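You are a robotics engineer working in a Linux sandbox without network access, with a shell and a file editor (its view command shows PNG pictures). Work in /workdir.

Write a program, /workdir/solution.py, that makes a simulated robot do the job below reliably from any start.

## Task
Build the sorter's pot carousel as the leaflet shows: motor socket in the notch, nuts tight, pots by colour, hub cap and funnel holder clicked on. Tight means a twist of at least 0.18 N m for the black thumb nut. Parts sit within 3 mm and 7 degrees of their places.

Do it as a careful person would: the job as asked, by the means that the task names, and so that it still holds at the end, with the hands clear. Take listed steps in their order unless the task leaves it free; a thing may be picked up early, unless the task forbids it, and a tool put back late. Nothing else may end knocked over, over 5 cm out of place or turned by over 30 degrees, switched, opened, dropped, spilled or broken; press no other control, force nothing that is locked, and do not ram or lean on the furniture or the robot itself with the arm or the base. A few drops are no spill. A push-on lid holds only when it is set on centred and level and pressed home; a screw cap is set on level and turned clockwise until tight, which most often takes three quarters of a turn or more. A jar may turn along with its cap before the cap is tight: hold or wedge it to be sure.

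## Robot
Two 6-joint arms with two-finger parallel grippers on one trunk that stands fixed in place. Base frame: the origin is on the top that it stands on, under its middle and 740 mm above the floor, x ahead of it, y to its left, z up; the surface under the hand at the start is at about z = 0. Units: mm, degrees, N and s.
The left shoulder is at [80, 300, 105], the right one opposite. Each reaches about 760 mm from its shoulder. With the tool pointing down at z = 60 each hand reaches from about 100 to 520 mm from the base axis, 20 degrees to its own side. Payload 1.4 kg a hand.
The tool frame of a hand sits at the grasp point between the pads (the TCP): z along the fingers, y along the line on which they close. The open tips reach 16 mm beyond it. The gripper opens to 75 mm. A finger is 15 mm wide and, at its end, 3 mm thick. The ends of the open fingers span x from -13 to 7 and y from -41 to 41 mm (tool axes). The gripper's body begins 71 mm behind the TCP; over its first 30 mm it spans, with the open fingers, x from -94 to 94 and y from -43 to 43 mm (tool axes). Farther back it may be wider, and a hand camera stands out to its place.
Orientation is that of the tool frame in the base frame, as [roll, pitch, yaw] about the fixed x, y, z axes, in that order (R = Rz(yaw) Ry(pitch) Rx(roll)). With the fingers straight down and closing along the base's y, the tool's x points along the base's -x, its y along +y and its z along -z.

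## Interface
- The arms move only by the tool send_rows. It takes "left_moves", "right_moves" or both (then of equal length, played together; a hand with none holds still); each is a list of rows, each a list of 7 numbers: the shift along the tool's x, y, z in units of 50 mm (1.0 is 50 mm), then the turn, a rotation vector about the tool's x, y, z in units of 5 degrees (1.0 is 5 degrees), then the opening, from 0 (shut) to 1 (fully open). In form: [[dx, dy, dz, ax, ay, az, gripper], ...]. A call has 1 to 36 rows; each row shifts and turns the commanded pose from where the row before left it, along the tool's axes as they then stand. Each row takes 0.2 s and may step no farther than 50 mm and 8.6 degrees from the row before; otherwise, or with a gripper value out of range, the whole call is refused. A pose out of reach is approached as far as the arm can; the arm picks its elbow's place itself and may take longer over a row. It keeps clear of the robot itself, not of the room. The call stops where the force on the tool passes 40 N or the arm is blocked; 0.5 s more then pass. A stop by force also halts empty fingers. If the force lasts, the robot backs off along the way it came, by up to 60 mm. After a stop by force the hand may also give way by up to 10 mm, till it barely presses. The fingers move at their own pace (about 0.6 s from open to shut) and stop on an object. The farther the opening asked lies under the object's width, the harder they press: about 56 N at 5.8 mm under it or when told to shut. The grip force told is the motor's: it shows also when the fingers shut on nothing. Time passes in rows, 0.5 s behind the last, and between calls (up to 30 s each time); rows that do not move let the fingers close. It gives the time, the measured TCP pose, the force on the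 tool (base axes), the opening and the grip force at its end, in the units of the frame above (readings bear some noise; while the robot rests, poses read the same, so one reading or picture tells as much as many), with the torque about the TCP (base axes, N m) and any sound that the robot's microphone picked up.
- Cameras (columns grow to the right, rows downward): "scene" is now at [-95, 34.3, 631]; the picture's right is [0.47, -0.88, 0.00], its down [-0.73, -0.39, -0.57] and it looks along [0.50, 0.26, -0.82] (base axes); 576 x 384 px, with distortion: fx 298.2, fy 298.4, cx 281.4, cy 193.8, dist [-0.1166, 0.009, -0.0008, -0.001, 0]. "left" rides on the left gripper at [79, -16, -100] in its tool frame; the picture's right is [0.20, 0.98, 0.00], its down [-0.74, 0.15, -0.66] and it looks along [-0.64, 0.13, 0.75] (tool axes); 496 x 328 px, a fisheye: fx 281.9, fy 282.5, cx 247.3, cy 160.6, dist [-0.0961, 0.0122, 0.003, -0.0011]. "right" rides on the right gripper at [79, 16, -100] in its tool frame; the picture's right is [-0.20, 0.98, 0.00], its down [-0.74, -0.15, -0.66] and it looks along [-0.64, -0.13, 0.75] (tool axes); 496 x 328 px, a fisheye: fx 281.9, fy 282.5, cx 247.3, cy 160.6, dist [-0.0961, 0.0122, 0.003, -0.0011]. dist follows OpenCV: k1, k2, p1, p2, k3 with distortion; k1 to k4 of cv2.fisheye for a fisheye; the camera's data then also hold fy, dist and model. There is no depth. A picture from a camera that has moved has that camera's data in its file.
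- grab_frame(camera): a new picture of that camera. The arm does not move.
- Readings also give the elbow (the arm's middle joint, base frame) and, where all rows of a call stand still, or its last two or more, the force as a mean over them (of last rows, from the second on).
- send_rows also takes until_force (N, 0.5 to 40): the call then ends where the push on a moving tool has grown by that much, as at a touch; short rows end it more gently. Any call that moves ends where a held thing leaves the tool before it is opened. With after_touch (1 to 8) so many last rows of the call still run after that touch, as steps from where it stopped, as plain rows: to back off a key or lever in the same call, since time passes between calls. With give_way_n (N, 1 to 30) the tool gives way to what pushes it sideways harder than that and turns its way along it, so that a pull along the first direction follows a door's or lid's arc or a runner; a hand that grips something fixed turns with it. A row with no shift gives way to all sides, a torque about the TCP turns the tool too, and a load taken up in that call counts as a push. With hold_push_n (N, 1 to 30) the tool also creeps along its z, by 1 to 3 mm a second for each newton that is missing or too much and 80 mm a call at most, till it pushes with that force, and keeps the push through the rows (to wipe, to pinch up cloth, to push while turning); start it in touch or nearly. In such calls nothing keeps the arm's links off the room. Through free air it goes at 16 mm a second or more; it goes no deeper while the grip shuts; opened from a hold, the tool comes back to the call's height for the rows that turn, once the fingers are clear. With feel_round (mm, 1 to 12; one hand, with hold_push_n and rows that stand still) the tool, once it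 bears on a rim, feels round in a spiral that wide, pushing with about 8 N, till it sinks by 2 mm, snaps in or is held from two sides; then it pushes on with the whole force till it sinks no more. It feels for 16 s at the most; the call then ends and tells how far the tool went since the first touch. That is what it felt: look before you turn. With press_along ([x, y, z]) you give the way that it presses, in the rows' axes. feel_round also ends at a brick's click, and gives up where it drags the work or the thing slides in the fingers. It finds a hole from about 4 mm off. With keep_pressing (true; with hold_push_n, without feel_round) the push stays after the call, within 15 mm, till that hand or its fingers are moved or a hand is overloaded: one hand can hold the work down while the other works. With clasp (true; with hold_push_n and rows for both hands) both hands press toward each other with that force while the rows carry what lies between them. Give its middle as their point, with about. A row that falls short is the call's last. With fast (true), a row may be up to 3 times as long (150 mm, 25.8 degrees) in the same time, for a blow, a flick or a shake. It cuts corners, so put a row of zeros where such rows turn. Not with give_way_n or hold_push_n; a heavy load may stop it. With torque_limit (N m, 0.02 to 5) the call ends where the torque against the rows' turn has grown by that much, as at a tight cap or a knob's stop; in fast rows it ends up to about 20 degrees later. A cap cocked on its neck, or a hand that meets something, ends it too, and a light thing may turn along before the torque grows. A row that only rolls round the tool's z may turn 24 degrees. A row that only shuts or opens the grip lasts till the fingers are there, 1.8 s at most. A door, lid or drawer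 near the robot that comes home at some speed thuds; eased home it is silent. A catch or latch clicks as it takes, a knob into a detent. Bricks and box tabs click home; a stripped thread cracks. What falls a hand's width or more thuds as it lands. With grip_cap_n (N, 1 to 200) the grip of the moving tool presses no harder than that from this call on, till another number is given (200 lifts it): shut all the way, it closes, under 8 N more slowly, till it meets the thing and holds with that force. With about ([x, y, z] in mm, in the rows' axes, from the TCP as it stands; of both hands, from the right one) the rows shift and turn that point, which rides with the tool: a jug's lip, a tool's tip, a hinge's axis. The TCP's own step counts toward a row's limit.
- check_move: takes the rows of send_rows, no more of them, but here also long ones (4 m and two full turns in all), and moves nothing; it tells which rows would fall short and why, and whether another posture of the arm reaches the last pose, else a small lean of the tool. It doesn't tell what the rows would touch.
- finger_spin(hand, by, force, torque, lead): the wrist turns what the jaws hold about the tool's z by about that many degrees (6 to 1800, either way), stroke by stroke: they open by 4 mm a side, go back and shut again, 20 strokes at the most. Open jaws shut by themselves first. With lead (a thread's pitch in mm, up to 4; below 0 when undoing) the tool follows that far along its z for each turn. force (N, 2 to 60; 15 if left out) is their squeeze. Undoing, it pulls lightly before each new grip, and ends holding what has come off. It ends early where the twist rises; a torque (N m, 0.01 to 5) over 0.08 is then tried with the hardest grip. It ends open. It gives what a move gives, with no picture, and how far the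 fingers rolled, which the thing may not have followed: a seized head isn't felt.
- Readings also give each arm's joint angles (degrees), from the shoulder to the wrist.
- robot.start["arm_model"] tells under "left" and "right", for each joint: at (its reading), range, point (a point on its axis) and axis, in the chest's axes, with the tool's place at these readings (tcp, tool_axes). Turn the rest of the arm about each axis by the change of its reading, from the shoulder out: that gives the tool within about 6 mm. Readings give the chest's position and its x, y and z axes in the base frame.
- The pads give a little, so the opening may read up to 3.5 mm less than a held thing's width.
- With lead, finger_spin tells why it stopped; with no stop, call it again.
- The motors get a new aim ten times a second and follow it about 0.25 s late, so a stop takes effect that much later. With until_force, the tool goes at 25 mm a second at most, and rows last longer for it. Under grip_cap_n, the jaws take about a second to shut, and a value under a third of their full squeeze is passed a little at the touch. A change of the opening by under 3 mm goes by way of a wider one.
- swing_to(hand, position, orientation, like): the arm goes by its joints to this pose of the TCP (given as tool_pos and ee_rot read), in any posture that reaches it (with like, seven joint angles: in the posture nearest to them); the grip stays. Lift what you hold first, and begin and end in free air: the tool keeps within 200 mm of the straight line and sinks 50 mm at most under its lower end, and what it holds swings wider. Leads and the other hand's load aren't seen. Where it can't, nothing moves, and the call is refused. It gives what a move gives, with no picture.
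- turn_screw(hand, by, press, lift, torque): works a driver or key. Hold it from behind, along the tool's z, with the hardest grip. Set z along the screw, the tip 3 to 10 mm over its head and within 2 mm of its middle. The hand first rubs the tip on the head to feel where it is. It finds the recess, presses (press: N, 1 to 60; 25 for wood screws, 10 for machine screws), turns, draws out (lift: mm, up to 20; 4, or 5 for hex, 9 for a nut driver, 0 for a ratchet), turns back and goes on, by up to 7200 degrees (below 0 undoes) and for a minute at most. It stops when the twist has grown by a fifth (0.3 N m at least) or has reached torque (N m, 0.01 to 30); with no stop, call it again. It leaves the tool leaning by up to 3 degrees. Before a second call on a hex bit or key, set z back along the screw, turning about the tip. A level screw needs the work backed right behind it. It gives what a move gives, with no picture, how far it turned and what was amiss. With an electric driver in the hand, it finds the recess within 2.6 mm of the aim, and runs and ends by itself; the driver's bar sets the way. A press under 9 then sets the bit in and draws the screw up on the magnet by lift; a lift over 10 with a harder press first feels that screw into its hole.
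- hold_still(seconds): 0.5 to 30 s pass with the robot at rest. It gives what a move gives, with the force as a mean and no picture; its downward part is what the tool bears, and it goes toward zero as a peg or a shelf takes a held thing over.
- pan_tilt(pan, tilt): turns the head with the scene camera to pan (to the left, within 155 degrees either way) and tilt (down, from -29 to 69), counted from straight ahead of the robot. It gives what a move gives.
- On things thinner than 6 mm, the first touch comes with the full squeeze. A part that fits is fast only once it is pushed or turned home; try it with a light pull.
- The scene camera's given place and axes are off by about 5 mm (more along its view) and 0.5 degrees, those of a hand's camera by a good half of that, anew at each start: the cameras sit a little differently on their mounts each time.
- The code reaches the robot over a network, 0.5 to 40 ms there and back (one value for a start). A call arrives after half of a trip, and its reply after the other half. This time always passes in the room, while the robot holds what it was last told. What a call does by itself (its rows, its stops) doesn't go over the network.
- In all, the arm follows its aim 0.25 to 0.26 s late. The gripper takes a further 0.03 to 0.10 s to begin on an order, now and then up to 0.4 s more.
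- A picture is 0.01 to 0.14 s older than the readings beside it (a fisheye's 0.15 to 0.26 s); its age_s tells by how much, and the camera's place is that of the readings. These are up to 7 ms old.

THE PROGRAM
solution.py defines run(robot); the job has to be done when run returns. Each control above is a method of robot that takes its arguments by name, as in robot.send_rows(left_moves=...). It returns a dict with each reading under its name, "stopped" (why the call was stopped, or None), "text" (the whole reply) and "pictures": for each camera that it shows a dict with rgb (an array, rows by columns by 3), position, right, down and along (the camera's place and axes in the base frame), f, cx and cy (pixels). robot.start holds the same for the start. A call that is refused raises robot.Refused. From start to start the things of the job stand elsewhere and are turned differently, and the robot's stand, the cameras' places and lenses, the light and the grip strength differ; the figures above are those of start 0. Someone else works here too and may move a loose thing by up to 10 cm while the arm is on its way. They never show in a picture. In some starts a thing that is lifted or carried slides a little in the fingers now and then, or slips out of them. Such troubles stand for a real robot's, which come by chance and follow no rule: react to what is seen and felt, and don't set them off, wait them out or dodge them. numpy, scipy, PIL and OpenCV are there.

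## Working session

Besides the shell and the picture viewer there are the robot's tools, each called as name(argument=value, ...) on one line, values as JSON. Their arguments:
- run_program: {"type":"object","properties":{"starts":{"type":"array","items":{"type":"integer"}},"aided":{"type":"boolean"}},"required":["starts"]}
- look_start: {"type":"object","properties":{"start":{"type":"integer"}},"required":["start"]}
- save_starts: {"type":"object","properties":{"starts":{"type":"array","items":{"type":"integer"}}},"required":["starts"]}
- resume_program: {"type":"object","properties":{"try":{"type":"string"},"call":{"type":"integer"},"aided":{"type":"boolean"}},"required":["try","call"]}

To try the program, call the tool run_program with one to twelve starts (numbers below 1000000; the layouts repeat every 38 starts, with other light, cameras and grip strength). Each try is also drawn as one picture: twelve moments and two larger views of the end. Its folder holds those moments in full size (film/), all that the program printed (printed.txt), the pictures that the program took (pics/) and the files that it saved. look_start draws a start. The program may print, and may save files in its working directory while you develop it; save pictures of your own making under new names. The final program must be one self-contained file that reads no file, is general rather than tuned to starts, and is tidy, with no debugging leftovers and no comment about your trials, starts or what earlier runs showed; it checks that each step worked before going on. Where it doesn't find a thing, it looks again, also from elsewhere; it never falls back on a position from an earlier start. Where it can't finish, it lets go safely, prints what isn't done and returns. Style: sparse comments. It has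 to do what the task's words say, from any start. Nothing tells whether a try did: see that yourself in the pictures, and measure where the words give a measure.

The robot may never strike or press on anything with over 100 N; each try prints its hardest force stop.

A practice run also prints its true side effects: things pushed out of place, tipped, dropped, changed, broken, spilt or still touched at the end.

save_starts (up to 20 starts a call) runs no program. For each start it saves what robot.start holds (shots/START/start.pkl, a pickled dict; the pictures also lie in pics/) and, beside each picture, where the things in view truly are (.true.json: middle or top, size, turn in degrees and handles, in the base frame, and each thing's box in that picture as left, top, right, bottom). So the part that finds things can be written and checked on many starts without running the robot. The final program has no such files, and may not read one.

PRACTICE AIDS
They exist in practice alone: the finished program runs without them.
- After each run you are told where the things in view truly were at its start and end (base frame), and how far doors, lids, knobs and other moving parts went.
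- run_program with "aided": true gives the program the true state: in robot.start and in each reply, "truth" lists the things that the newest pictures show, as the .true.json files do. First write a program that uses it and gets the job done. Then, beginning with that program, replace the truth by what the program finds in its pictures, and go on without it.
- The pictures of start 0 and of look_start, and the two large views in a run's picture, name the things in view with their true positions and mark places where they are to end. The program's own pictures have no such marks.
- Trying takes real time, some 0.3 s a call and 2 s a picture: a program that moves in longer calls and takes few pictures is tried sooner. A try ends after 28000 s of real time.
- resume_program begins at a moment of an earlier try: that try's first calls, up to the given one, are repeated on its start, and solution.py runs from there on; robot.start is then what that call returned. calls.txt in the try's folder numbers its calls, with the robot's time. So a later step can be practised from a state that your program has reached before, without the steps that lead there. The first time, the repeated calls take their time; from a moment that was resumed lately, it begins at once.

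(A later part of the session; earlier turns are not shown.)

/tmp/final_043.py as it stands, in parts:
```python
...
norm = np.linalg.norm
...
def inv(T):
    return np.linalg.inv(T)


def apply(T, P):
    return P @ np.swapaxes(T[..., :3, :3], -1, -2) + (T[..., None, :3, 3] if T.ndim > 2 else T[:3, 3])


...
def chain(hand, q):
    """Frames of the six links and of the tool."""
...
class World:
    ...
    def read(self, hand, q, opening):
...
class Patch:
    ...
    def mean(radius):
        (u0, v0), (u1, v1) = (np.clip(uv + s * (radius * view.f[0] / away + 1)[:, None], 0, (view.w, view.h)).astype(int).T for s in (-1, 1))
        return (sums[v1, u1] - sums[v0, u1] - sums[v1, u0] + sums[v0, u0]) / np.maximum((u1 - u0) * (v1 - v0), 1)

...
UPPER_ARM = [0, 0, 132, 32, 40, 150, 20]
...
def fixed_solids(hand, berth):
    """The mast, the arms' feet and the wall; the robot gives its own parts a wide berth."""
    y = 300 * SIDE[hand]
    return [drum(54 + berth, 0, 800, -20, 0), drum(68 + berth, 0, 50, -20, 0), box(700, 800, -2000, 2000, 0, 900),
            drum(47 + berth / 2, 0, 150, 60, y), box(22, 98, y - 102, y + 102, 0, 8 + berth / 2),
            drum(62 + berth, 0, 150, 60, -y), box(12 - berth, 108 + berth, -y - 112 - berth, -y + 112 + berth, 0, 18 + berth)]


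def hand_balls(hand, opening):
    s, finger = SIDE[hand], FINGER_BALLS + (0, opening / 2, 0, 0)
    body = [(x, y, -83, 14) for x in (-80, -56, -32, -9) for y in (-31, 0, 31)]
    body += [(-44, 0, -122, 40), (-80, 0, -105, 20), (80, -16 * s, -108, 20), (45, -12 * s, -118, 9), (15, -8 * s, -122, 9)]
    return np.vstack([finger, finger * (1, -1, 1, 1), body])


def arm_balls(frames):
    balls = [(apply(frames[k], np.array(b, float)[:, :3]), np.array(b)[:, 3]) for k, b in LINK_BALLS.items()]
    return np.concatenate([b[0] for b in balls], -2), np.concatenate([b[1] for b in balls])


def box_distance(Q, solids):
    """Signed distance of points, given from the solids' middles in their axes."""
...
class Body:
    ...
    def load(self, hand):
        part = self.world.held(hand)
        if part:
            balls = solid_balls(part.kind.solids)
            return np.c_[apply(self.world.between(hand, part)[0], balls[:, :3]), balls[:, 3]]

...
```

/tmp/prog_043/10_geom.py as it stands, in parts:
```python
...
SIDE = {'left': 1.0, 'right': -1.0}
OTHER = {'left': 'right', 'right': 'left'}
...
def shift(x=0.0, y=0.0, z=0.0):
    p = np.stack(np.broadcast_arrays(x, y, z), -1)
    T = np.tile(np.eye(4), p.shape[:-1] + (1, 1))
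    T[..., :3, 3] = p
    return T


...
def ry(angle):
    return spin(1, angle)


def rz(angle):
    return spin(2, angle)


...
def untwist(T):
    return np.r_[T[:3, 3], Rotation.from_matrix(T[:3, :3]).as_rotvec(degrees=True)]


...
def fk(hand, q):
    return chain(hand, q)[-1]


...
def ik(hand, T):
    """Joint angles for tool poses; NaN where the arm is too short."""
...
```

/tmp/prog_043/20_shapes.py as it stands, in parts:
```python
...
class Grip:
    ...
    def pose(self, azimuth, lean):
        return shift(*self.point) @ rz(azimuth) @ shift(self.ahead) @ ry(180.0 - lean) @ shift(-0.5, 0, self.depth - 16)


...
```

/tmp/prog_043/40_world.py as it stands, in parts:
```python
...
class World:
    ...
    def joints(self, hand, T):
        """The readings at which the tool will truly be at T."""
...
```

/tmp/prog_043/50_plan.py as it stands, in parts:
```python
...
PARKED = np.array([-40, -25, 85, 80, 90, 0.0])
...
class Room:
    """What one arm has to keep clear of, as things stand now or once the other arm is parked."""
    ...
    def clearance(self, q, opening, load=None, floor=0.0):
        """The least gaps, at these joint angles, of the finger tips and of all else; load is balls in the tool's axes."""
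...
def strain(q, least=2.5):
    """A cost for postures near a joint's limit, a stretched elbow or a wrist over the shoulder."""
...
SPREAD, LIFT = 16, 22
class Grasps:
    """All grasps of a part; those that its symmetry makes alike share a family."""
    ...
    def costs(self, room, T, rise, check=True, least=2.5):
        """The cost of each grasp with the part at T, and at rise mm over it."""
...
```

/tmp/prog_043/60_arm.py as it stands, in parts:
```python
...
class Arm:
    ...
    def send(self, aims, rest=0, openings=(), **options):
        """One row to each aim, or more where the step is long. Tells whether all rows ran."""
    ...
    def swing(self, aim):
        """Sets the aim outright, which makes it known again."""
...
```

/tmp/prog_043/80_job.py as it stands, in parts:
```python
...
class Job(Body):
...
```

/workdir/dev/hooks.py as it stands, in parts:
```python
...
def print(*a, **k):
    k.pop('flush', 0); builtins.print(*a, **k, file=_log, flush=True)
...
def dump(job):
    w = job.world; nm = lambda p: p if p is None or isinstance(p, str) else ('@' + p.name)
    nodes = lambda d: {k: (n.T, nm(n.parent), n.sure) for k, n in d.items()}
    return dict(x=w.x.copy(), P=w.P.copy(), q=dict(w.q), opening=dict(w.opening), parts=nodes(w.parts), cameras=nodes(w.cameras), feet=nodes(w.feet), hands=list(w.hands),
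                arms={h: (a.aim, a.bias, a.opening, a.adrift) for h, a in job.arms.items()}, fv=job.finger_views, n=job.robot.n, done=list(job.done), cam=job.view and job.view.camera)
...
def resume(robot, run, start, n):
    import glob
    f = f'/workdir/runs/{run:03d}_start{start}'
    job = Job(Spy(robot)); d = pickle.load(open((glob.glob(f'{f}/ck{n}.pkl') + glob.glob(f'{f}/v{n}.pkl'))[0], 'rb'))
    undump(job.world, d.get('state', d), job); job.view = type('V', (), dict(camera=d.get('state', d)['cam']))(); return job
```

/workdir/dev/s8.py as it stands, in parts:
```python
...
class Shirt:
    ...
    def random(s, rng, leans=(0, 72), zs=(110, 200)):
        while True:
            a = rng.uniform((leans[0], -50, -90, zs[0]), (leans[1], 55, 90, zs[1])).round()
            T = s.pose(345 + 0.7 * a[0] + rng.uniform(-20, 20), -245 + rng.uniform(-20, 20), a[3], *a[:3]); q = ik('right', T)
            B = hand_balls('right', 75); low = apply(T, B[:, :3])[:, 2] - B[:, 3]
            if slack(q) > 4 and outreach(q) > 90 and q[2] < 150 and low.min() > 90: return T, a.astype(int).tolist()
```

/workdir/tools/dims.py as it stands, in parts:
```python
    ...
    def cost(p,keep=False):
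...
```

```bash
cd /workdir; export OMP_NUM_THREADS=1 OPENBLAS_NUM_THREADS=1; cat > /tmp/an2.py <<'E'
import pickle,re,collections,numpy as np
from scipy.optimize import minimize
exec(open('/tmp/final_043.py').read())
Q,bad=pickle.load(open('/tmp/qb.pkl','rb'))
B=np.array([(88.8,-34.2,139.8,63,96.7,45.7),(89.7,-33.9,137.6,67.2,77.5,-57.1),(87.7,-33.2,137.1,69.3,99.4,74.7)])
def parts(Q):
    fr=chain('left',Q); balls=hand_balls('left',60); P=apply(fr[6],balls[:,:3])
    own=(box_distance(apply(inv(fr[1]), P) - UPPER_ARM[:3], np.array(UPPER_ARM)) - 8-balls[:,3]).min(1)
    sol=np.array(fixed_solids('left',0),float)
    fx=np.min([(box_distance(P-sol[k,:3],sol[k])-balls[:,3]).min(1) for k in (3,4)],0)
    return apply(inv(fr[0]),P),balls[:,3],own,fx,fr
P,r,own,fx,fr=parts(Q); PB,_,ownB,fxB,frB=parts(B)
def d(x,P): return (box_distance(P-(x[0],0,x[1]),np.array([0,0,0,x[2],x[3],x[4],0]))-r).min(1)-x[5]
def ds(x,P): return (norm(P-(x[0],0,x[1]),axis=2)-r).min(1)-x[2]
s=np.where(bad,-1,1)
for f,x0 in ((ds,[20,41,54]),(d,[20,41,10,10,10,44])):
    def loss(x): return np.log1p(np.exp(np.clip(-s*f(x,P)/3,-50,50))).clip(0,4).sum()+(f(x,PB)**2).sum()/10
    x=minimize(loss,x0,method='Powell').x; v=f(x,P)
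    print(x.round(1),((v<0)!=bad).sum(),f(x,PB).round(1),ownB.round(),fxB.round())
    for k in np.flatnonzero((v<0)!=bad): print('  ',Q[k].round(),bad[k],v[k].round(1),own[k].round(),fx[k].round(),fr[6][k,2,3].round())
E
python3 /tmp/an2.py
```

```text
[39.5 53.2 46. ] 30 [9.6 6.3 5.9] [31. 28. 30.] [45. 39. 38.]
   [-13. -11. 136.  65. 104. -17.] True 0.7 -5.0 11.0 51.0
   [ -6. -38. 142.  47.  88.  10.] False -13.0 3.0 12.0 80.0
   [ 30. -16. 138.  83. 122. -67.] False -10.8 14.0 26.0 110.0
   [  6. -32. 154.  29. 107.   9.] True 1.3 19.0 16.0 22.0
   [ -3. -10. 144.  51.  64. -44.] False -2.6 1.0 21.0 5.0
   [  1. -22. 129.  84.  74.  15.] False -5.7 7.0 29.0 117.0
   [ 30. -26. 143.  67.  98. -67.] False -4.3 12.0 31.0 53.0
   [-15. -52. 166.  37. 125. -62.] False -7.3 12.0 29.0 49.0
   [ 23. -40. 143.  68.  61. 111.] False -4.0 11.0 27.0 115.0
   [  1. -22. 148.  41.  97. -27.] False -8.3 -4.0 17.0 16.0
   [ 43. -18. 148.  61.  93.  91.] True 2.3 16.0 -4.0 7.0
   [ 29. -53. 167.  18. 124.   0.] True 12.6 35.0 7.0 43.0
   [ 29. -16. 142.  77.  49. 105.] False -0.3 12.0 27.0 101.0
   [ 11. -32. 142.  72. 107. 111.] False -7.0 14.0 26.0 58.0
   [ 38. -15. 131.  82.  78. -13.] True 5.9 -14.0 30.0 91.0
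   [ 46. -40. 144.  66.  73.  80.] False -1.9 20.0 34.0 89.0
   [ 47.  -9. 136.  78.  94. -99.] False -5.1 18.0 33.0 49.0
   [ 18.   7. 143.  70.  55.  23.] True 3.3 10.0 26.0 56.0
   [  3. -21. 140.  77. 128. -78.] False -2.4 16.0 32.0 116.0
   [ 36.  13. 135.  70.  79.  72.] True 30.4 44.0 9.0 15.0
   [ 42.   3. 136.  59. 105.  20.] False -2.8 11.0 30.0 9.0
   [  24.  -33.  149.   65.  133. -107.] False -5.6 7.0 26.0 104.0
   [  0. -37. 141.  81. 117.  39.] False -3.4 -11.0 -9.0 83.0
   [ 30. -54. 154.  52. 100.  36.] False -6.3 6.0 20.0 46.0
   [ 20. -45. 139.  74.  61. -18.] True 6.1 -32.0 6.0 104.0
   [ 16. -20. 131.  60.  71. -19.] False -2.8 17.0 17.0 81.0
   [ 48. -29. 138.  80. 113. 112.] False -7.2 13.0 24.0 71.0
   [ 10. -15. 140.  76. 100. 103.] False -10.8 8.0 26.0 38.0
   [ 32. -46. 137.  71.  68. -18.] True 3.1 -23.0 5.0 109.0
   [ 16. -11. 142.  40. 129.   4.] False -6.9 9.0 27.0 38.0
[-25.1  39.1  75.4  -3.   28.4  33.2] 23 [10.8  6.7  4.5] [31. 28. 30.] [45. 39. 38.]
   [-13. -11. 136.  65. 104. -17.] True 1.4 -5.0 11.0 51.0
   [ -6. -38. 142.  47.  88.  10.] False -7.0 3.0 12.0 80.0
   [ 28.   3. 135.  85. 118. 115.] False -3.9 16.0 21.0 39.0
   [ 30. -16. 138.  83. 122. -67.] False -7.0 14.0 26.0 110.0
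   [ -3. -10. 144.  51.  64. -44.] False -0.8 1.0 21.0 5.0
   [  1. -22. 129.  84.  74.  15.] False -3.9 7.0 29.0 117.0
   [ 30. -26. 143.  67.  98. -67.] False -0.5 12.0 31.0 53.0
   [-15. -52. 166.  37. 125. -62.] False -3.9 12.0 29.0 49.0
   [ 23. -40. 143.  68.  61. 111.] False -1.5 11.0 27.0 115.0
   [ 11. -32. 142.  72. 107. 111.] False -5.4 14.0 26.0 58.0
   [ 47.  -9. 136.  78.  94. -99.] False -2.9 18.0 33.0 49.0
   [ 18.   7. 143.  70.  55.  23.] True 2.1 10.0 26.0 56.0
   [-16. -15. 158.  34. 129. -20.] True 7.7 -10.0 -1.0 5.0
   [ 36.  13. 135.  70.  79.  72.] True 20.1 44.0 9.0 15.0
   [-13. -40. 150.  65. 124. -44.] True 1.7 -2.0 18.0 83.0
   [ 43. -16. 153.  60. 124. -53.] False -0.5 5.0 23.0 45.0
   [  0. -37. 141.  81. 117.  39.] False -5.7 -11.0 -9.0 83.0
   [ 30. -54. 154.  52. 100.  36.] False -1.9 6.0 20.0 46.0
   [ -5.  11. 135.  53. 132.  18.] False -2.5 23.0 34.0 12.0
   [ 16. -20. 131.  60.  71. -19.] False -7.3 17.0 17.0 81.0
   [ 48. -29. 138.  80. 113. 112.] False -7.5 13.0 24.0 71.0
   [ 10. -15. 140.  76. 100. 103.] False -9.0 8.0 26.0 38.0
   [ 16. -11. 142.  40. 129.   4.] False -6.7 9.0 27.0 38.0
```

```bash
cd /workdir; cat > dev/g2.py <<'E'
def run(robot):
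    job = Job(robot); rng = np.random.default_rng(1); out = []
    for hand, q0, n in (('left', np.array([60, -20, 100, 80, 90, 0.0]), 500), ('right', np.array([50, 10, 80, 60, 90, 0.0]), 250)):
        arm = job.arms[hand]; job.arms[OTHER[hand]].swing(PARKED); arm.swing(q0); arm.send([q0], rest=2); k = 0
        while k < n:
            T = shift(*rng.uniform((0, 90, 5), (150, 230, 110))) @ rz(rng.uniform(0, 360)) @ ry(180 - rng.uniform(0, 45)) @ rz(rng.uniform(0, 360))
            q = ik(hand, T)
            if not np.isfinite(strain(q)): continue
            poses = fk(hand, np.linspace(q0, q, 7))
            rows = [[*(untwist(D) / (50, 50, 50, 5, 5, 5)).tolist(), 0.8] for D in inv(poses[:-1]) @ poses[1:]]
            try: text = robot.check_move(**{hand + '_moves': rows})['text']
            except robot.Refused: continue
            out.append((hand, q, text)); k += 1
    pickle.dump(out, open('probe.pkl', 'wb'))
E
./mk hooks g2
```

```text
2457 solution.py
```

run_program(starts=[20], aided=true)

```text
start 20: the program ran to its end; ended at 11 s after 756 calls; force stops 0; side effects: none; picture: runs/047_start20/film.png
truly, at the start (base frame, mm): carousel base middle [364.0, -84.0, 94.0], turned -6.0 degrees; stepper motor middle [282.0, -256.0, 53.0], turned -179.0 degrees; motor plate middle [342.0, -298.0, 15.0], turned -90.0 degrees; turntable middle [388.0, 275.0, 15.0], turned -90.0 degrees; red sorting pot middle [153.0, 201.0, 18.0], turned -101.0 degrees; yellow sorting pot middle [380.0, 112.0, 22.0], turned -146.0 degrees; green sorting pot middle [61.0, 158.0, 18.0], turned 69.0 degrees; blue sorting pot middle [300.0, 44.0, 18.0], turned 6.0 degrees; feed funnel middle [435.0, -360.0, 27.0], turned -63.0 degrees; black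 thumb nut middle [235.0, -321.0, 11.0], turned -6.0 degrees; black thumb nut middle [265.0, -466.0, 12.0], turned -26.0 degrees; hub cap middle [415.0, 26.0, 8.0], turned -5.0 degrees; funnel holder middle [527.0, -336.0, 10.0], turned 65.0 degrees; white motor tray middle [350.0, -333.0, 20.0], turned -90.0 degrees; grey pot tray middle [350.0, 233.0, 5.0], turned -90.0 degrees; green plug middle [260.0, 432.0, 7.0], turned 180.0 degrees
truly, at the end (base frame, mm): carousel base middle [364.0, -84.0, 94.0], turned -6.0 degrees; stepper motor middle [282.0, -256.0, 53.0], turned -179.0 degrees; motor plate middle [342.0, -298.0, 15.0], turned -90.0 degrees; turntable middle [388.0, 275.0, 15.0], turned -90.0 degrees; red sorting pot middle [153.0, 201.0, 18.0], turned -101.0 degrees; yellow sorting pot middle [380.0, 112.0, 22.0], turned -146.0 degrees; green sorting pot middle [61.0, 158.0, 18.0], turned 69.0 degrees; blue sorting pot middle [300.0, 44.0, 18.0], turned 6.0 degrees; feed funnel middle [435.0, -360.0, 27.0], turned -63.0 degrees; black thumb nut middle [235.0, -321.0, 11.0], turned -6.0 degrees; hub cap middle [415.0, 26.0, 8.0], turned -5.0 degrees; funnel holder middle [527.0, -336.0, 10.0], turned 65.0 degrees; blue plug middle [207.0, 434.0, 7.0], turned -180.0 degrees; green plug middle [260.0, 432.0, 7.0], turned 180.0 degrees; yellow plug middle [155.0, 432.0, 7.0], turned 180.0 degrees; grey pot tray middle [350.0, 233.0, 5.0], turned -90.0 degrees
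```

```bash
cd /workdir; export OMP_NUM_THREADS=1 OPENBLAS_NUM_THREADS=1; cat > /tmp/an3.py <<'E'
import pickle,re,collections,numpy as np
exec(open('/tmp/final_043.py').read())
out=pickle.load(open('/workdir/runs/047_start20/probe.pkl','rb'))
for hand in ('left','right'):
    Q=np.array([q for h,q,t in out if h==hand]); bad=np.array([bool(re.search(r'6 \(row',t)) for h,q,t in out if h==hand])
    fr=chain(hand,Q); balls=hand_balls(hand,60); P=apply(fr[6],balls[:,:3]); A,r=arm_balls(fr)
    own=(box_distance(apply(inv(fr[1]), P) - UPPER_ARM[:3], np.array(UPPER_ARM)) - 8-balls[:,3]).min(1)
    sol=np.array(fixed_solids(hand,0),float)
    F={'own':own}
    for k in (0,1,3,4,5,6):
        F[f'h{k}']=(box_distance(P-sol[k,:3],sol[k])-balls[:,3]).min(1)
    for k in (0,5): F[f'a{k}']=(box_distance(A[:,:-3]-sol[k,:3],sol[k])-r[:-3]).min(1)
    F['sh']=(norm(P-fr[1][:,None,:3,3],axis=2)-balls[:,3]).min(1)-54
    m=np.min(list(F.values()),0)
    print(hand,bad.mean(),'bad but clear>1.5:',(bad&(m>1.5)).sum(),'good&clear',(~bad&(m>1.5)).sum(),'good but not clear',(~bad&(m<1.5)).sum()); print(list(F))
    for k in np.flatnonzero(bad&(m>1.5))[:28]: print(Q[k].round().astype(int),fr[6][k,:3,3].round().astype(int),[int(v[k]) for v in F.values()])
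    pickle.dump((Q,bad),open(f'/tmp/qb_{hand}.pkl','wb'))
E
python3 /tmp/an3.py
```

```text
left 0.522 bad but clear>1.5: 48 good&clear 193 good but not clear 46
['own', 'h0', 'h1', 'h3', 'h4', 'h5', 'h6', 'a0', 'a5', 'sh']
[102 -31 148  50 102  53] [ 28 145  29] [37, 30, 37, 55, 30, 303, 269, 33, 325, 30]
[ 85 -18 143  55  91 -58] [112 152  27] [42, 49, 51, 59, 16, 297, 256, 38, 291, 33]
[ 65 -18 139  67  73  36] [ 42 167  64] [22, 77, 74, 43, 34, 321, 282, 106, 323, 16]
[ 73 -34 149  57  75  58] [ 24 152  51] [14, 67, 54, 36, 26, 331, 294, 96, 345, 10]
[111 -34 146  58  85 -63] [ 30 157  46] [20, 51, 55, 38, 20, 348, 309, 47, 349, 11]
[  97  -41  156   53   67 -108] [ 16 145  19] [16, 59, 45, 32, 16, 349, 299, 73, 355, 12]
[ 54 -15 136  73  74 -87] [133 193  48] [28, 114, 117, 45, 34, 337, 298, 137, 347, 18]
[  76  -23  150   60   55 -101] [ 33 160  15] [18, 51, 53, 35, 4, 342, 299, 82, 329, 14]
[ 66 -18 146  56  63  30] [ 20 158  43] [27, 64, 54, 46, 16, 311, 270, 104, 325, 22]
[136   4 141  56 120 -39] [ 46 139  25] [40, 38, 25, 60, 21, 335, 285, 64, 366, 43]
[  46   -7  141   67   75 -107] [146 207   6] [26, 129, 118, 42, 19, 356, 307, 167, 368, 18]
[113 -56 148  59 104  64] [  1 162  81] [12, 62, 69, 26, 50, 350, 325, 101, 405, 2]
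[125  -7 137  64 113 -85] [ 55 108  53] [58, 13, 21, 74, 65, 303, 263, 25, 326, 47]
[152 -30 153  57 120 -56] [ 23 152  49] [8, 67, 53, 29, 25, 356, 305, 137, 440, 8]
[143  10 125  83 109 -73] [  8 143  70] [58, 14, 44, 75, 68, 315, 302, 93, 385, 49]
[ 93 -23 141  70  97 115] [ 34 156  41] [12, 28, 60, 28, 22, 331, 294, 39, 316, 4]
[ 91 -24 150  53  84 -84] [ 86 154   6] [33, 45, 38, 45, 8, 332, 287, 44, 313, 23]
[ 59 -34 154  54  65  38] [ 31 161  39] [9, 78, 64, 25, 11, 340, 298, 134, 369, 5]
[ 24 -41 157  50  76  61] [147 176  27] [17, 106, 124, 30, 26, 371, 335, 207, 453, 10]
[129  -2 141  55 117 -48] [ 57 129  30] [51, 25, 12, 68, 33, 320, 273, 39, 339, 46]
[ 98 -25 150  54  66 -70] [ 12 172  10] [23, 45, 45, 37, 10, 344, 298, 37, 319, 15]
[ 63 -24 150  53  90  92] [ 89 146   9] [34, 31, 56, 45, 11, 313, 279, 117, 342, 23]
[ 59   0 143  62  73  95] [ 49 144   9] [32, 16, 47, 40, 19, 276, 244, 120, 324, 22]
[ 90  -8 130  69  93  51] [ 35 152  55] [56, 31, 41, 69, 40, 284, 247, 3, 258, 44]
[ 42 -38 162  42  54 106] [ 82 103  48] [16, 70, 56, 35, 26, 314, 262, 177, 409, 10]
[103 -19 137  66 100  56] [ 24 167  51] [35, 30, 49, 52, 31, 305, 271, 6, 301, 26]
[128  -2 132  74  90 -77] [ 10 170  42] [44, 50, 47, 55, 31, 331, 302, 30, 334, 36]
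[ 84 -56 168  27  90 -59] [118 112  23] [29, 64, 70, 42, 33, 316, 268, 101, 371, 18]
right 0.476 bad but clear>1.5: 13 good&clear 89 good but not clear 42
['own', 'h0', 'h1', 'h3', 'h4', 'h5', 'h6', 'a0', 'a5', 'sh']
[81 54 44 70 98 11] [149 184  40] [148, 72, 88, 331, 297, 3, 11, 22, 40, 304]
[80 37 73 50 76  4] [101 169  52] [195, 48, 74, 292, 262, 7, 27, 37, 75, 265]
[85 44 65 68 90 64] [ 56 152  32] [210, 56, 71, 351, 308, 22, 2, 6, 31, 324]
[ 80  25 110  11  85 104] [ 85 193  27] [272, 86, 73, 327, 287, 15, 7, 37, 97, 301]
[83 50 60 82 69 61] [ 17 116  43] [178, 34, 20, 327, 279, 42, 33, 16, 28, 300]
[84 55 42 83 90 60] [ 67 166  47] [180, 73, 94, 371, 329, 6, 12, 6, 29, 345]
[80 50 56 70 65 56] [ 42 177  59] [182, 69, 91, 373, 331, 5, 34, 31, 43, 347]
[82 57 47 76 90  3] [119 146   8] [122, 54, 69, 304, 269, 1, 5, 18, 7, 277]
[ 86  29  89  31  61 -62] [ 46 200  59] [261, 81, 85, 358, 308, 2, 19, 10, 71, 332]
[80 41 70 63 87 94] [ 86 173  33] [220, 95, 88, 357, 308, 30, 2, 30, 55, 330]
[82 45 62 69 91 57] [ 90 152  34] [207, 55, 87, 356, 310, 31, 3, 20, 42, 329]
[71 47 71 64 48 94] [ 77 179  57] [211, 108, 100, 353, 295, 24, 20, 74, 109, 328]
[ 84  49  60  74  88 -95] [145 158  15] [199, 81, 73, 359, 312, 22, 10, 8, 16, 333]
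```

```bash
cd /workdir; export OMP_NUM_THREADS=1 OPENBLAS_NUM_THREADS=1; cat > /tmp/an4.py <<'E'
import pickle,numpy as np
from scipy.optimize import differential_evolution
exec(open('/tmp/final_043.py').read())
Q1,b1=pickle.load(open('/tmp/qb.pkl','rb')); Q2,b2=pickle.load(open('/tmp/qb_left.pkl','rb'))
B=np.array([(88.8,-34.2,139.8,63,96.7,45.7),(89.7,-33.9,137.6,67.2,77.5,-57.1),(87.7,-33.2,137.1,69.3,99.4,74.7)])
Q=np.vstack([Q1,Q2,B]); bad=np.r_[b1,b2,[True]*3]
fr=chain('left',Q); balls=hand_balls('left',60); P=apply(fr[6],balls[:,:3]); A,r=arm_balls(fr); sol=np.array(fixed_solids('left',0),float)
own=(box_distance(apply(inv(fr[1]), P) - UPPER_ARM[:3], np.array(UPPER_ARM)) - 8-balls[:,3]).min(1)
mast=np.min([(box_distance(P-sol[k,:3],sol[k])-balls[:,3]).min(1) for k in (0,1)]+[(box_distance(A[:,:-3]-sol[0,:3],sol[0])-r[:-3]).min(1)],0)
sh=(norm(P-fr[1][:,None,:3,3],axis=2)-balls[:,3]).min(1)
keep=(own>0)&(mast>3)&(sh>50); print(keep.sum(),bad[keep].sum())
P=P[keep].astype(np.float32); y=bad[keep]; s=np.where(y,-1,1); R=balls[:,3]
for name,sel in (('all',np.ones(len(R),bool)),('body',balls[:,2]<-50),('fingers',balls[:,2]>-70)):
    idx=np.flatnonzero(sel)[::1 if name=='body' else 2]
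    def f(x): return (box_distance(P[:,idx]-(60,300,x[0]),np.array([0,0,0,x[1],x[2],x[3],0]))-R[idx]).min(1)-x[4]
    def loss(x): return np.log1p(np.exp(np.clip(-s*f(x)/3,-50,50))).clip(0,3).sum()
    x=differential_evolution(loss,[(-20,120),(0,60),(0,130),(0,60),(0,90)],maxiter=25,popsize=10,seed=0).x; v=f(x)
    print(name,x.round(1),'miss bad',((v>0)&y).sum(),'lose good',((v<0)&~y).sum(),v[-3:].round(1),np.sort(v[y])[-8:].round())
E
time python3 /tmp/an4.py
```

```text
419 87
all [32.6 13.9 82.3  0.  39.8] miss bad 22 lose good 8 [0.2 5.7 3.7] [21. 23. 23. 24. 24. 24. 30. 36.]
body [24.8  0.6 65.9 32.7 56.9] miss bad 32 lose good 15 [10.4 16.3 15.2] [27. 28. 31. 34. 35. 47. 55. 55.]
fingers [35.5 16.2 83.7  0.  37. ] miss bad 23 lose good 7 [0.3 5.2 3.5] [ 23.  23.  23.  23.  29.  35.  94. 110.]
real	0m2.997s
user	0m2.888s
sys	0m0.068s
```

```bash
cd /workdir; grep -n "Grip(" prog/20_shapes.py; sed -n '/^class Grip/,/^class /p' prog/20_shapes.py | head -30; cat > dev/g2.py <<'E'
def run(robot):
    job = resume(robot, 45, 20, 20); w = job.world; part = w.parts['green pot']; grasps = Grasps(part); now = w.pose(part)
    for a in job.arms.values(): a.swing(PARKED)
    for hand in SIDE:
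        room = Room(w, hand, [part], parked=True); cost = grasps.costs(room, now, LIFT); arm = job.arms[hand]
        n = 0
        for k in np.argsort(cost):
            q = room.joints(now @ grasps.pose[k])
            if not np.isfinite(strain(q, 0)): continue
            poses = fk(hand, np.linspace(arm.aim, q, 9))
            rows = [[*(untwist(D) / (50, 50, 50, 5, 5, 5)).tolist(), 0.8] for D in inv(poses[:-1]) @ poses[1:]]
            text = robot.check_move(**{hand + '_moves': rows})['text']; n += 1
            if not re.search(r'8 \(row', text): print(hand, n, 'OK', grasps.lean[k], cost[k].round(1), q.round(), np.round(room.clearance(q, 61)).ravel(), text[:60])
            elif np.isfinite(cost[k]) and hand == 'right': print(hand, n, 'NO', grasps.lean[k], cost[k].round(1), q.round(), text[:200])
        print(hand, n, np.isfinite(cost).sum())
E
./mk hooks g2
```

```text
164:    return Kind(skins, solids, 'brass', [Grip((0, 0, 56), 20.5, 9)], mass=0.3)
171:    grips = [Grip((0, 0, 3), 42, depth, (0, 180), ahead=x, cost=cost)
182:    return Kind(skins, solids, None, [Grip((0, 0, 15), 34, 7)], 4, 0.12)
189:    grips = [Grip((0, 0, 11.5), 22, 7, (0, 180)), Grip((0, 0, 14.5), 22, 5, (90, 270)),
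190:             Grip((-53, 0, 3.2), 53.6, -0.5, [a + b for a in (0, 180) for b in range(-45, 46, 15)], cost=7)]
197:    grips = [Grip((0, 0, 39.5), 48, 5.5, leans=[*range(-108, -24, 12), *range(-24, 48, 6), *range(48, 120, 12)]),
198:             Grip((0, 0, 38), 48, 3, leans=[*range(-156, -119, 12), *range(120, 157, 12)])]
204:                colour, [Grip((0, 0, 29), 45, 9)], 0)
209:    grips = [Grip((0, 0, 9.5), 25.5, 4.5, leans=range(-18, 19, 6)),
210:             Grip((0, 0, 9.5), 25.5, 4.5, leans=(-24, 24, 30, 36, 42), cost=2.5), Grip((0, 0, 11), 25.5, 2.5, cost=5)]
216:    grips = [Grip((0, 0, 10), 23.6, 5.5), Grip((0, 0, 12), 23.6, 3, cost=1.5)]
class Grip:
    """The fingers close across the part's y turned by an azimuth, so far ahead of a point and so deep past it."""

    def __init__(self, point, width, depth, azimuths=range(0, 360, 15), leans=range(-24, 49, 6), ahead=0, cost=0.0):
        self.point, self.width, self.depth, self.ahead = np.array(point, float), width, depth, ahead
        self.azimuths, self.leans, self.cost = list(azimuths), list(leans), cost + (ahead / 25) ** 2

    def pose(self, azimuth, lean):
        return shift(*self.point) @ rz(azimuth) @ shift(self.ahead) @ ry(180.0 - lean) @ shift(-0.5, 0, self.depth - 16)


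class Kind:
2458 solution.py
```

run_program(starts=[20], aided=true)

```text
start 20: the program ran to its end; ended at 4 s after 365 calls; force stops 0; side effects: none; picture: runs/048_start20/film.png
truly, at the start (base frame, mm): carousel base middle [364.0, -84.0, 94.0], turned -6.0 degrees; stepper motor middle [282.0, -256.0, 53.0], turned -179.0 degrees; motor plate middle [342.0, -298.0, 15.0], turned -90.0 degrees; turntable middle [388.0, 275.0, 15.0], turned -90.0 degrees; red sorting pot middle [153.0, 201.0, 18.0], turned -101.0 degrees; yellow sorting pot middle [380.0, 112.0, 22.0], turned -146.0 degrees; green sorting pot middle [61.0, 158.0, 18.0], turned 69.0 degrees; blue sorting pot middle [300.0, 44.0, 18.0], turned 6.0 degrees; feed funnel middle [435.0, -360.0, 27.0], turned -63.0 degrees; black thumb nut middle [235.0, -321.0, 11.0], turned -6.0 degrees; black thumb nut middle [265.0, -466.0, 12.0], turned -26.0 degrees; hub cap middle [415.0, 26.0, 8.0], turned -5.0 degrees; funnel holder middle [527.0, -336.0, 10.0], turned 65.0 degrees; white motor tray middle [350.0, -333.0, 20.0], turned -90.0 degrees; grey pot tray middle [350.0, 233.0, 5.0], turned -90.0 degrees; green plug middle [260.0, 432.0, 7.0], turned 180.0 degrees
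truly, at the end (base frame, mm): carousel base middle [364.0, -84.0, 94.0], turned -6.0 degrees; stepper motor middle [282.0, -256.0, 53.0], turned -179.0 degrees; motor plate middle [342.0, -298.0, 15.0], turned -90.0 degrees; turntable middle [388.0, 275.0, 15.0], turned -90.0 degrees; red sorting pot middle [153.0, 201.0, 18.0], turned -101.0 degrees; yellow sorting pot middle [380.0, 112.0, 22.0], turned -146.0 degrees; green sorting pot middle [61.0, 158.0, 18.0], turned 69.0 degrees; blue sorting pot middle [300.0, 44.0, 18.0], turned 6.0 degrees; feed funnel middle [435.0, -360.0, 27.0], turned -63.0 degrees; black thumb nut middle [235.0, -321.0, 11.0], turned -6.0 degrees; black thumb nut middle [265.0, -466.0, 12.0], turned -26.0 degrees; hub cap middle [415.0, 26.0, 8.0], turned -5.0 degrees; funnel holder middle [527.0, -336.0, 10.0], turned 65.0 degrees; blue plug middle [207.0, 434.0, 7.0], turned -180.0 degrees; green plug middle [260.0, 432.0, 7.0], turned 180.0 degrees; yellow plug middle [155.0, 432.0, 7.0], turned 180.0 degrees
```

```bash
cd /workdir; grep -c . runs/048_start20/log.txt; grep -v " inf " runs/048_start20/log.txt | cut -c1-250 | head -50; grep " inf " runs/048_start20/log.txt | cut -c1-130 | awk 'NR%4==0' | head -30
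```

```text
75
left 1 OK 0.0 0.2 [ 81. -17. 139.  57.  89.  23.] [20. 19.] every row is in reach
left 2 OK 0.0 0.3 [ 78. -18. 140.  58.  89.  34.] [17. 31.] every row is in reach
left 4 OK -6.0 0.3 [ 75. -12. 137.  60.  86.  31.] [17. 32.] every row is in reach
left 5 OK -6.0 0.3 [ 79. -11. 136.  60.  87.  21.] [19. 24.] every row is in reach
left 9 OK 6.0 0.3 [ 83. -24. 143.  55.  92.  25.] [19. 14.] every row is in reach
left 10 OK 6.0 0.3 [ 81. -24. 143.  56.  93.  38.] [18. 30.] every row is in reach
left 18 OK -12.0 0.5 [ 72.  -6. 135.  62.  83.  28.] [18. 32.] every row is in reach
left 20 OK -12.0 0.5 [ 78.  -4. 133.  63.  85.  19.] [19. 28.] every row is in reach
left 23 OK -12.0 0.5 [ 83.  -3. 132.  63.  87.   9.] [19. 16.] every row is in reach
left 42 OK -18.0 0.8 [ 70.  -0. 132.  64.  81.  26.] [18. 30.] every row is in reach
left 45 OK -18.0 0.8 [ 76.   2. 130.  65.  84.  17.] [18. 30.] every row is in reach
left 46 OK -18.0 0.8 [ 82.   3. 128.  66.  86.   8.] [18. 15.] every row is in reach
left 57 OK -6.0 1.0 [ 84. -10. 135.  60.  88.  10.] [19.  9.] every row is in reach
left 61 OK 12.0 1.1 [ 87. -30. 146.  53.  95.  28.] [19.  9.] every row is in reach
left 65 OK -24.0 1.2 [ 69.   6. 129.  67.  79.  23.] [18. 27.] every row is in reach
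left 67 OK -24.0 1.2 [ 75.   8. 126.  68.  82.  15.] [18. 27.] every row is in reach
left 85 OK -24.0 2.2 [ 82.   9. 125.  69.  86.   7.] [18.  8.] every row is in reach
left 91 OK 18.0 2.9 [ 90. -37. 149.  52.  99.  31.] [19.  5.] every row is in reach
left 94 OK 0.0 3.1 [ 98. -19. 140.  58.  89. -35.] [18.  6.] every row is in reach
left 104 OK 24.0 5.3 [ 95. -43. 152.  51. 103.  35.] [19.  3.] every row is in reach
left 202 106
right 1 NO -6.0 1.1 [82. 47. 60. 74. 83. 80.] right hand would fall short: row 8 (row 8: the arm would meet the robot's body; short by 33.0 mm and 2.0 degrees; no clear posture reaches the last pose from here)
right 2 NO -6.0 1.2 [82. 42. 68. 69. 83. 95.] right hand would fall short: row 8 (row 8: the arm would meet the robot's body; short by 25.0 mm and 1.0 degrees; no clear posture reaches the last pose from here)
right 3 NO 0.0 1.5 [84. 42. 66. 71. 89. 97.] right hand would fall short: row 8 (row 8: the arm would meet the robot's body; short by 26.0 mm and 1.0 degrees; no clear posture reaches the last pose from here)
right 4 NO -12.0 1.6 [80. 49. 58. 75. 77. 78.] right hand would fall short: row 8 (row 8: the arm would meet the robot's body; short by 33.0 mm and 2.0 degrees; no clear posture reaches the last pose from here)
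right 5 NO -12.0 1.7 [79. 42. 70. 67. 77. 93.] right hand would fall short: row 8 (row 8: the arm would meet the robot's body; short by 25.0 mm and 2.0 degrees; no clear posture reaches the last pose from here)
right 6 NO -18.0 1.8 [ 78.  35.  84.  55.  72. 107.] right hand would fall short: row 8 (row 8: the arm would meet the robot's body; short by 16.0 mm and 1.0 degrees; no clear posture reaches the last pose from here)
right 7 NO -24.0 1.9 [ 76.  34.  87.  51.  66. 106.] right hand would fall short: row 8 (row 8: the arm would meet the robot's body; short by 17.0 mm and 1.0 degrees; no clear posture reaches the last pose from here)
right 8 NO -12.0 2.4 [ 80.  36.  80.  60.  78. 109.] right hand would fall short: row 8 (row 8: the arm would meet the robot's body; short by 14.0 mm and 1.0 degrees; no clear posture reaches the last pose from here)
right 9 NO 0.0 2.5 [84. 46. 61. 73. 89. 82.] right hand would fall short: row 8 (row 8: the arm would meet the robot's body; short by 33.0 mm and 2.0 degrees; no clear posture reaches the last pose from here)
right 10 OK 36.0 2.6 [ 84.  24.  99.  26.  68. -31.] [ 9. 13.] every row is in reach
right 11 NO -6.0 2.7 [ 82.  37.  76.  64.  83. 111.] right hand would fall short: row 8 (row 8: the arm would meet the robot's body; short by 13.0 mm and 1.0 degrees; no clear posture reaches the last pose from here)
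right 12 NO 30.0 2.7 [ 85.  31.  86.  43.  66. -48.] right hand would fall short: row 8 (row 8: the arm would meet the robot's body; short by 10.0 mm and 2.0 degrees; no clear posture reaches the last pose from here; it does with the tool turned by [
right 13 NO 36.0 2.8 [ 83.  28.  92.  36.  61. -48.] right hand would fall short: row 8 (row 8: the arm would meet the robot's body; short by 7.0 mm and 1.0 degrees; no clear posture reaches the last pose from here; it does with the tool turned by [9
right 14 NO 0.0 3.1 [ 84.  39.  71.  69.  89. 113.] right hand would fall short: row 8 (row 8: the arm would meet the robot's body; short by 15.0 mm and 1.0 degrees; no clear posture reaches the last pose from here)
right 15 OK 30.0 3.4 [ 86.  28.  92.  35.  72. -32.] [8. 7.] every row is in reach
right 16 OK 42.0 3.4 [ 83.  21. 106.  17.  65. -30.] [ 9. 20.] every row is in reach
right 17 NO 30.0 3.5 [ 84.  35.  79.  53.  62. -65.] right hand would fall short: row 8 (row 8: the arm would meet the robot's body; short by 20.0 mm and 3.0 degrees; no clear posture reaches the last pose from here)
right 18 NO 30.0 3.5 [ 83.  41.  69.  66.  59. -82.] right hand would fall short: row 8 (row 8: the arm would meet the robot's body; short by 29.0 mm and 5.0 degrees; no clear posture reaches the last pose from here)
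right 19 NO 42.0 3.8 [ 81.  26.  98.  28.  56. -47.] right hand would fall short: row 8 (row 8: the arm would meet the robot's body; short by 7.0 mm and 1.0 degrees; no clear posture reaches the last pose from here; it does with the tool turned by [8
right 20 NO 36.0 3.9 [ 82.  34.  83.  49.  56. -65.] right hand would fall short: row 8 (row 8: the arm would meet the robot's body; short by 18.0 mm and 3.0 degrees; no clear posture reaches the last pose from here)
right 21 NO 36.0 4.4 [ 81.  41.  70.  65.  53. -84.] right hand would fall short: row 8 (row 8: the arm would meet the robot's body; short by 27.0 mm and 5.0 degrees; no clear posture reaches the last pose from here)
right 22 OK 48.0 4.5 [ 81.  19. 113.   7.  61. -29.] [ 9. 23.] every row is in reach
right 23 NO 0.0 4.8 [84. 49. 54. 76. 89. 68.] right hand would fall short: row 8 (row 8: the arm would meet the robot's body; short by 37.0 mm and 2.0 degrees; no clear posture reaches the last pose from here)
right 24 NO 30.0 5.1 [  83.   48.   57.   79.   59. -100.] right hand would fall short: row 8 (row 8: the arm would meet the robot's body; short by 37.0 mm and 7.0 degrees; no clear posture reaches the last pose from here)
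right 25 NO 48.0 5.2 [ 79.  24. 104.  21.  50. -46.] right hand would fall short: row 8 (row 8: the arm would meet the robot's body; short by 7.0 mm and 1.0 degrees; no clear posture reaches the last pose from here; it does with the tool turned by [7
right 26 NO 42.0 5.2 [ 79.  32.  87.  45.  50. -66.] right hand would fall short: row 8 (row 8: the arm would meet the robot's body; short by 18.0 mm and 3.0 degrees; no clear posture reaches the last pose from here)
right 27 NO 42.0 5.7 [ 79.  41.  72.  64.  47. -87.] right hand would fall short: row 8 (row 8: the arm would meet the robot's body; short by 27.0 mm and 5.0 degrees; no clear posture reaches the last pose from here)
right 28 NO 24.0 6.3 [ 86.  41.  67.  67.  65. -80.] right hand would fall short: row 8 (row 8: the arm would meet the robot's body; short by 31.0 mm and 6.0 degrees; no clear posture reaches the last pose from here)
right 29 NO 48.0 6.8 [ 77.  32.  90.  40.  44. -67.] right hand would fall short: row 8 (row 8: the arm would meet the robot's body; short by 18.0 mm and 3.0 degrees; no clear posture reaches the last pose from here)
left 171 OK -24.0 inf [ 95.   9. 125.  69.  93.  -8.] [ 18. -46.] every row is in reach
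left 189 OK 0.0 inf [ 85. -16. 139.  57.  89.  11.] [20.  1.] every row is in reach
right 65 OK 30.0 inf [ 87.  26.  95.  30.  80. -16.] [12. -1.] every row is in reach
right 69 OK 36.0 inf [ 89.  21. 105.  18.  88.  -2.] [ 18. -11.] every row is in reach
right 79 OK 24.0 inf [90. 30. 87. 39. 95. 13.] [ 14. -16.] every row is in reach
```

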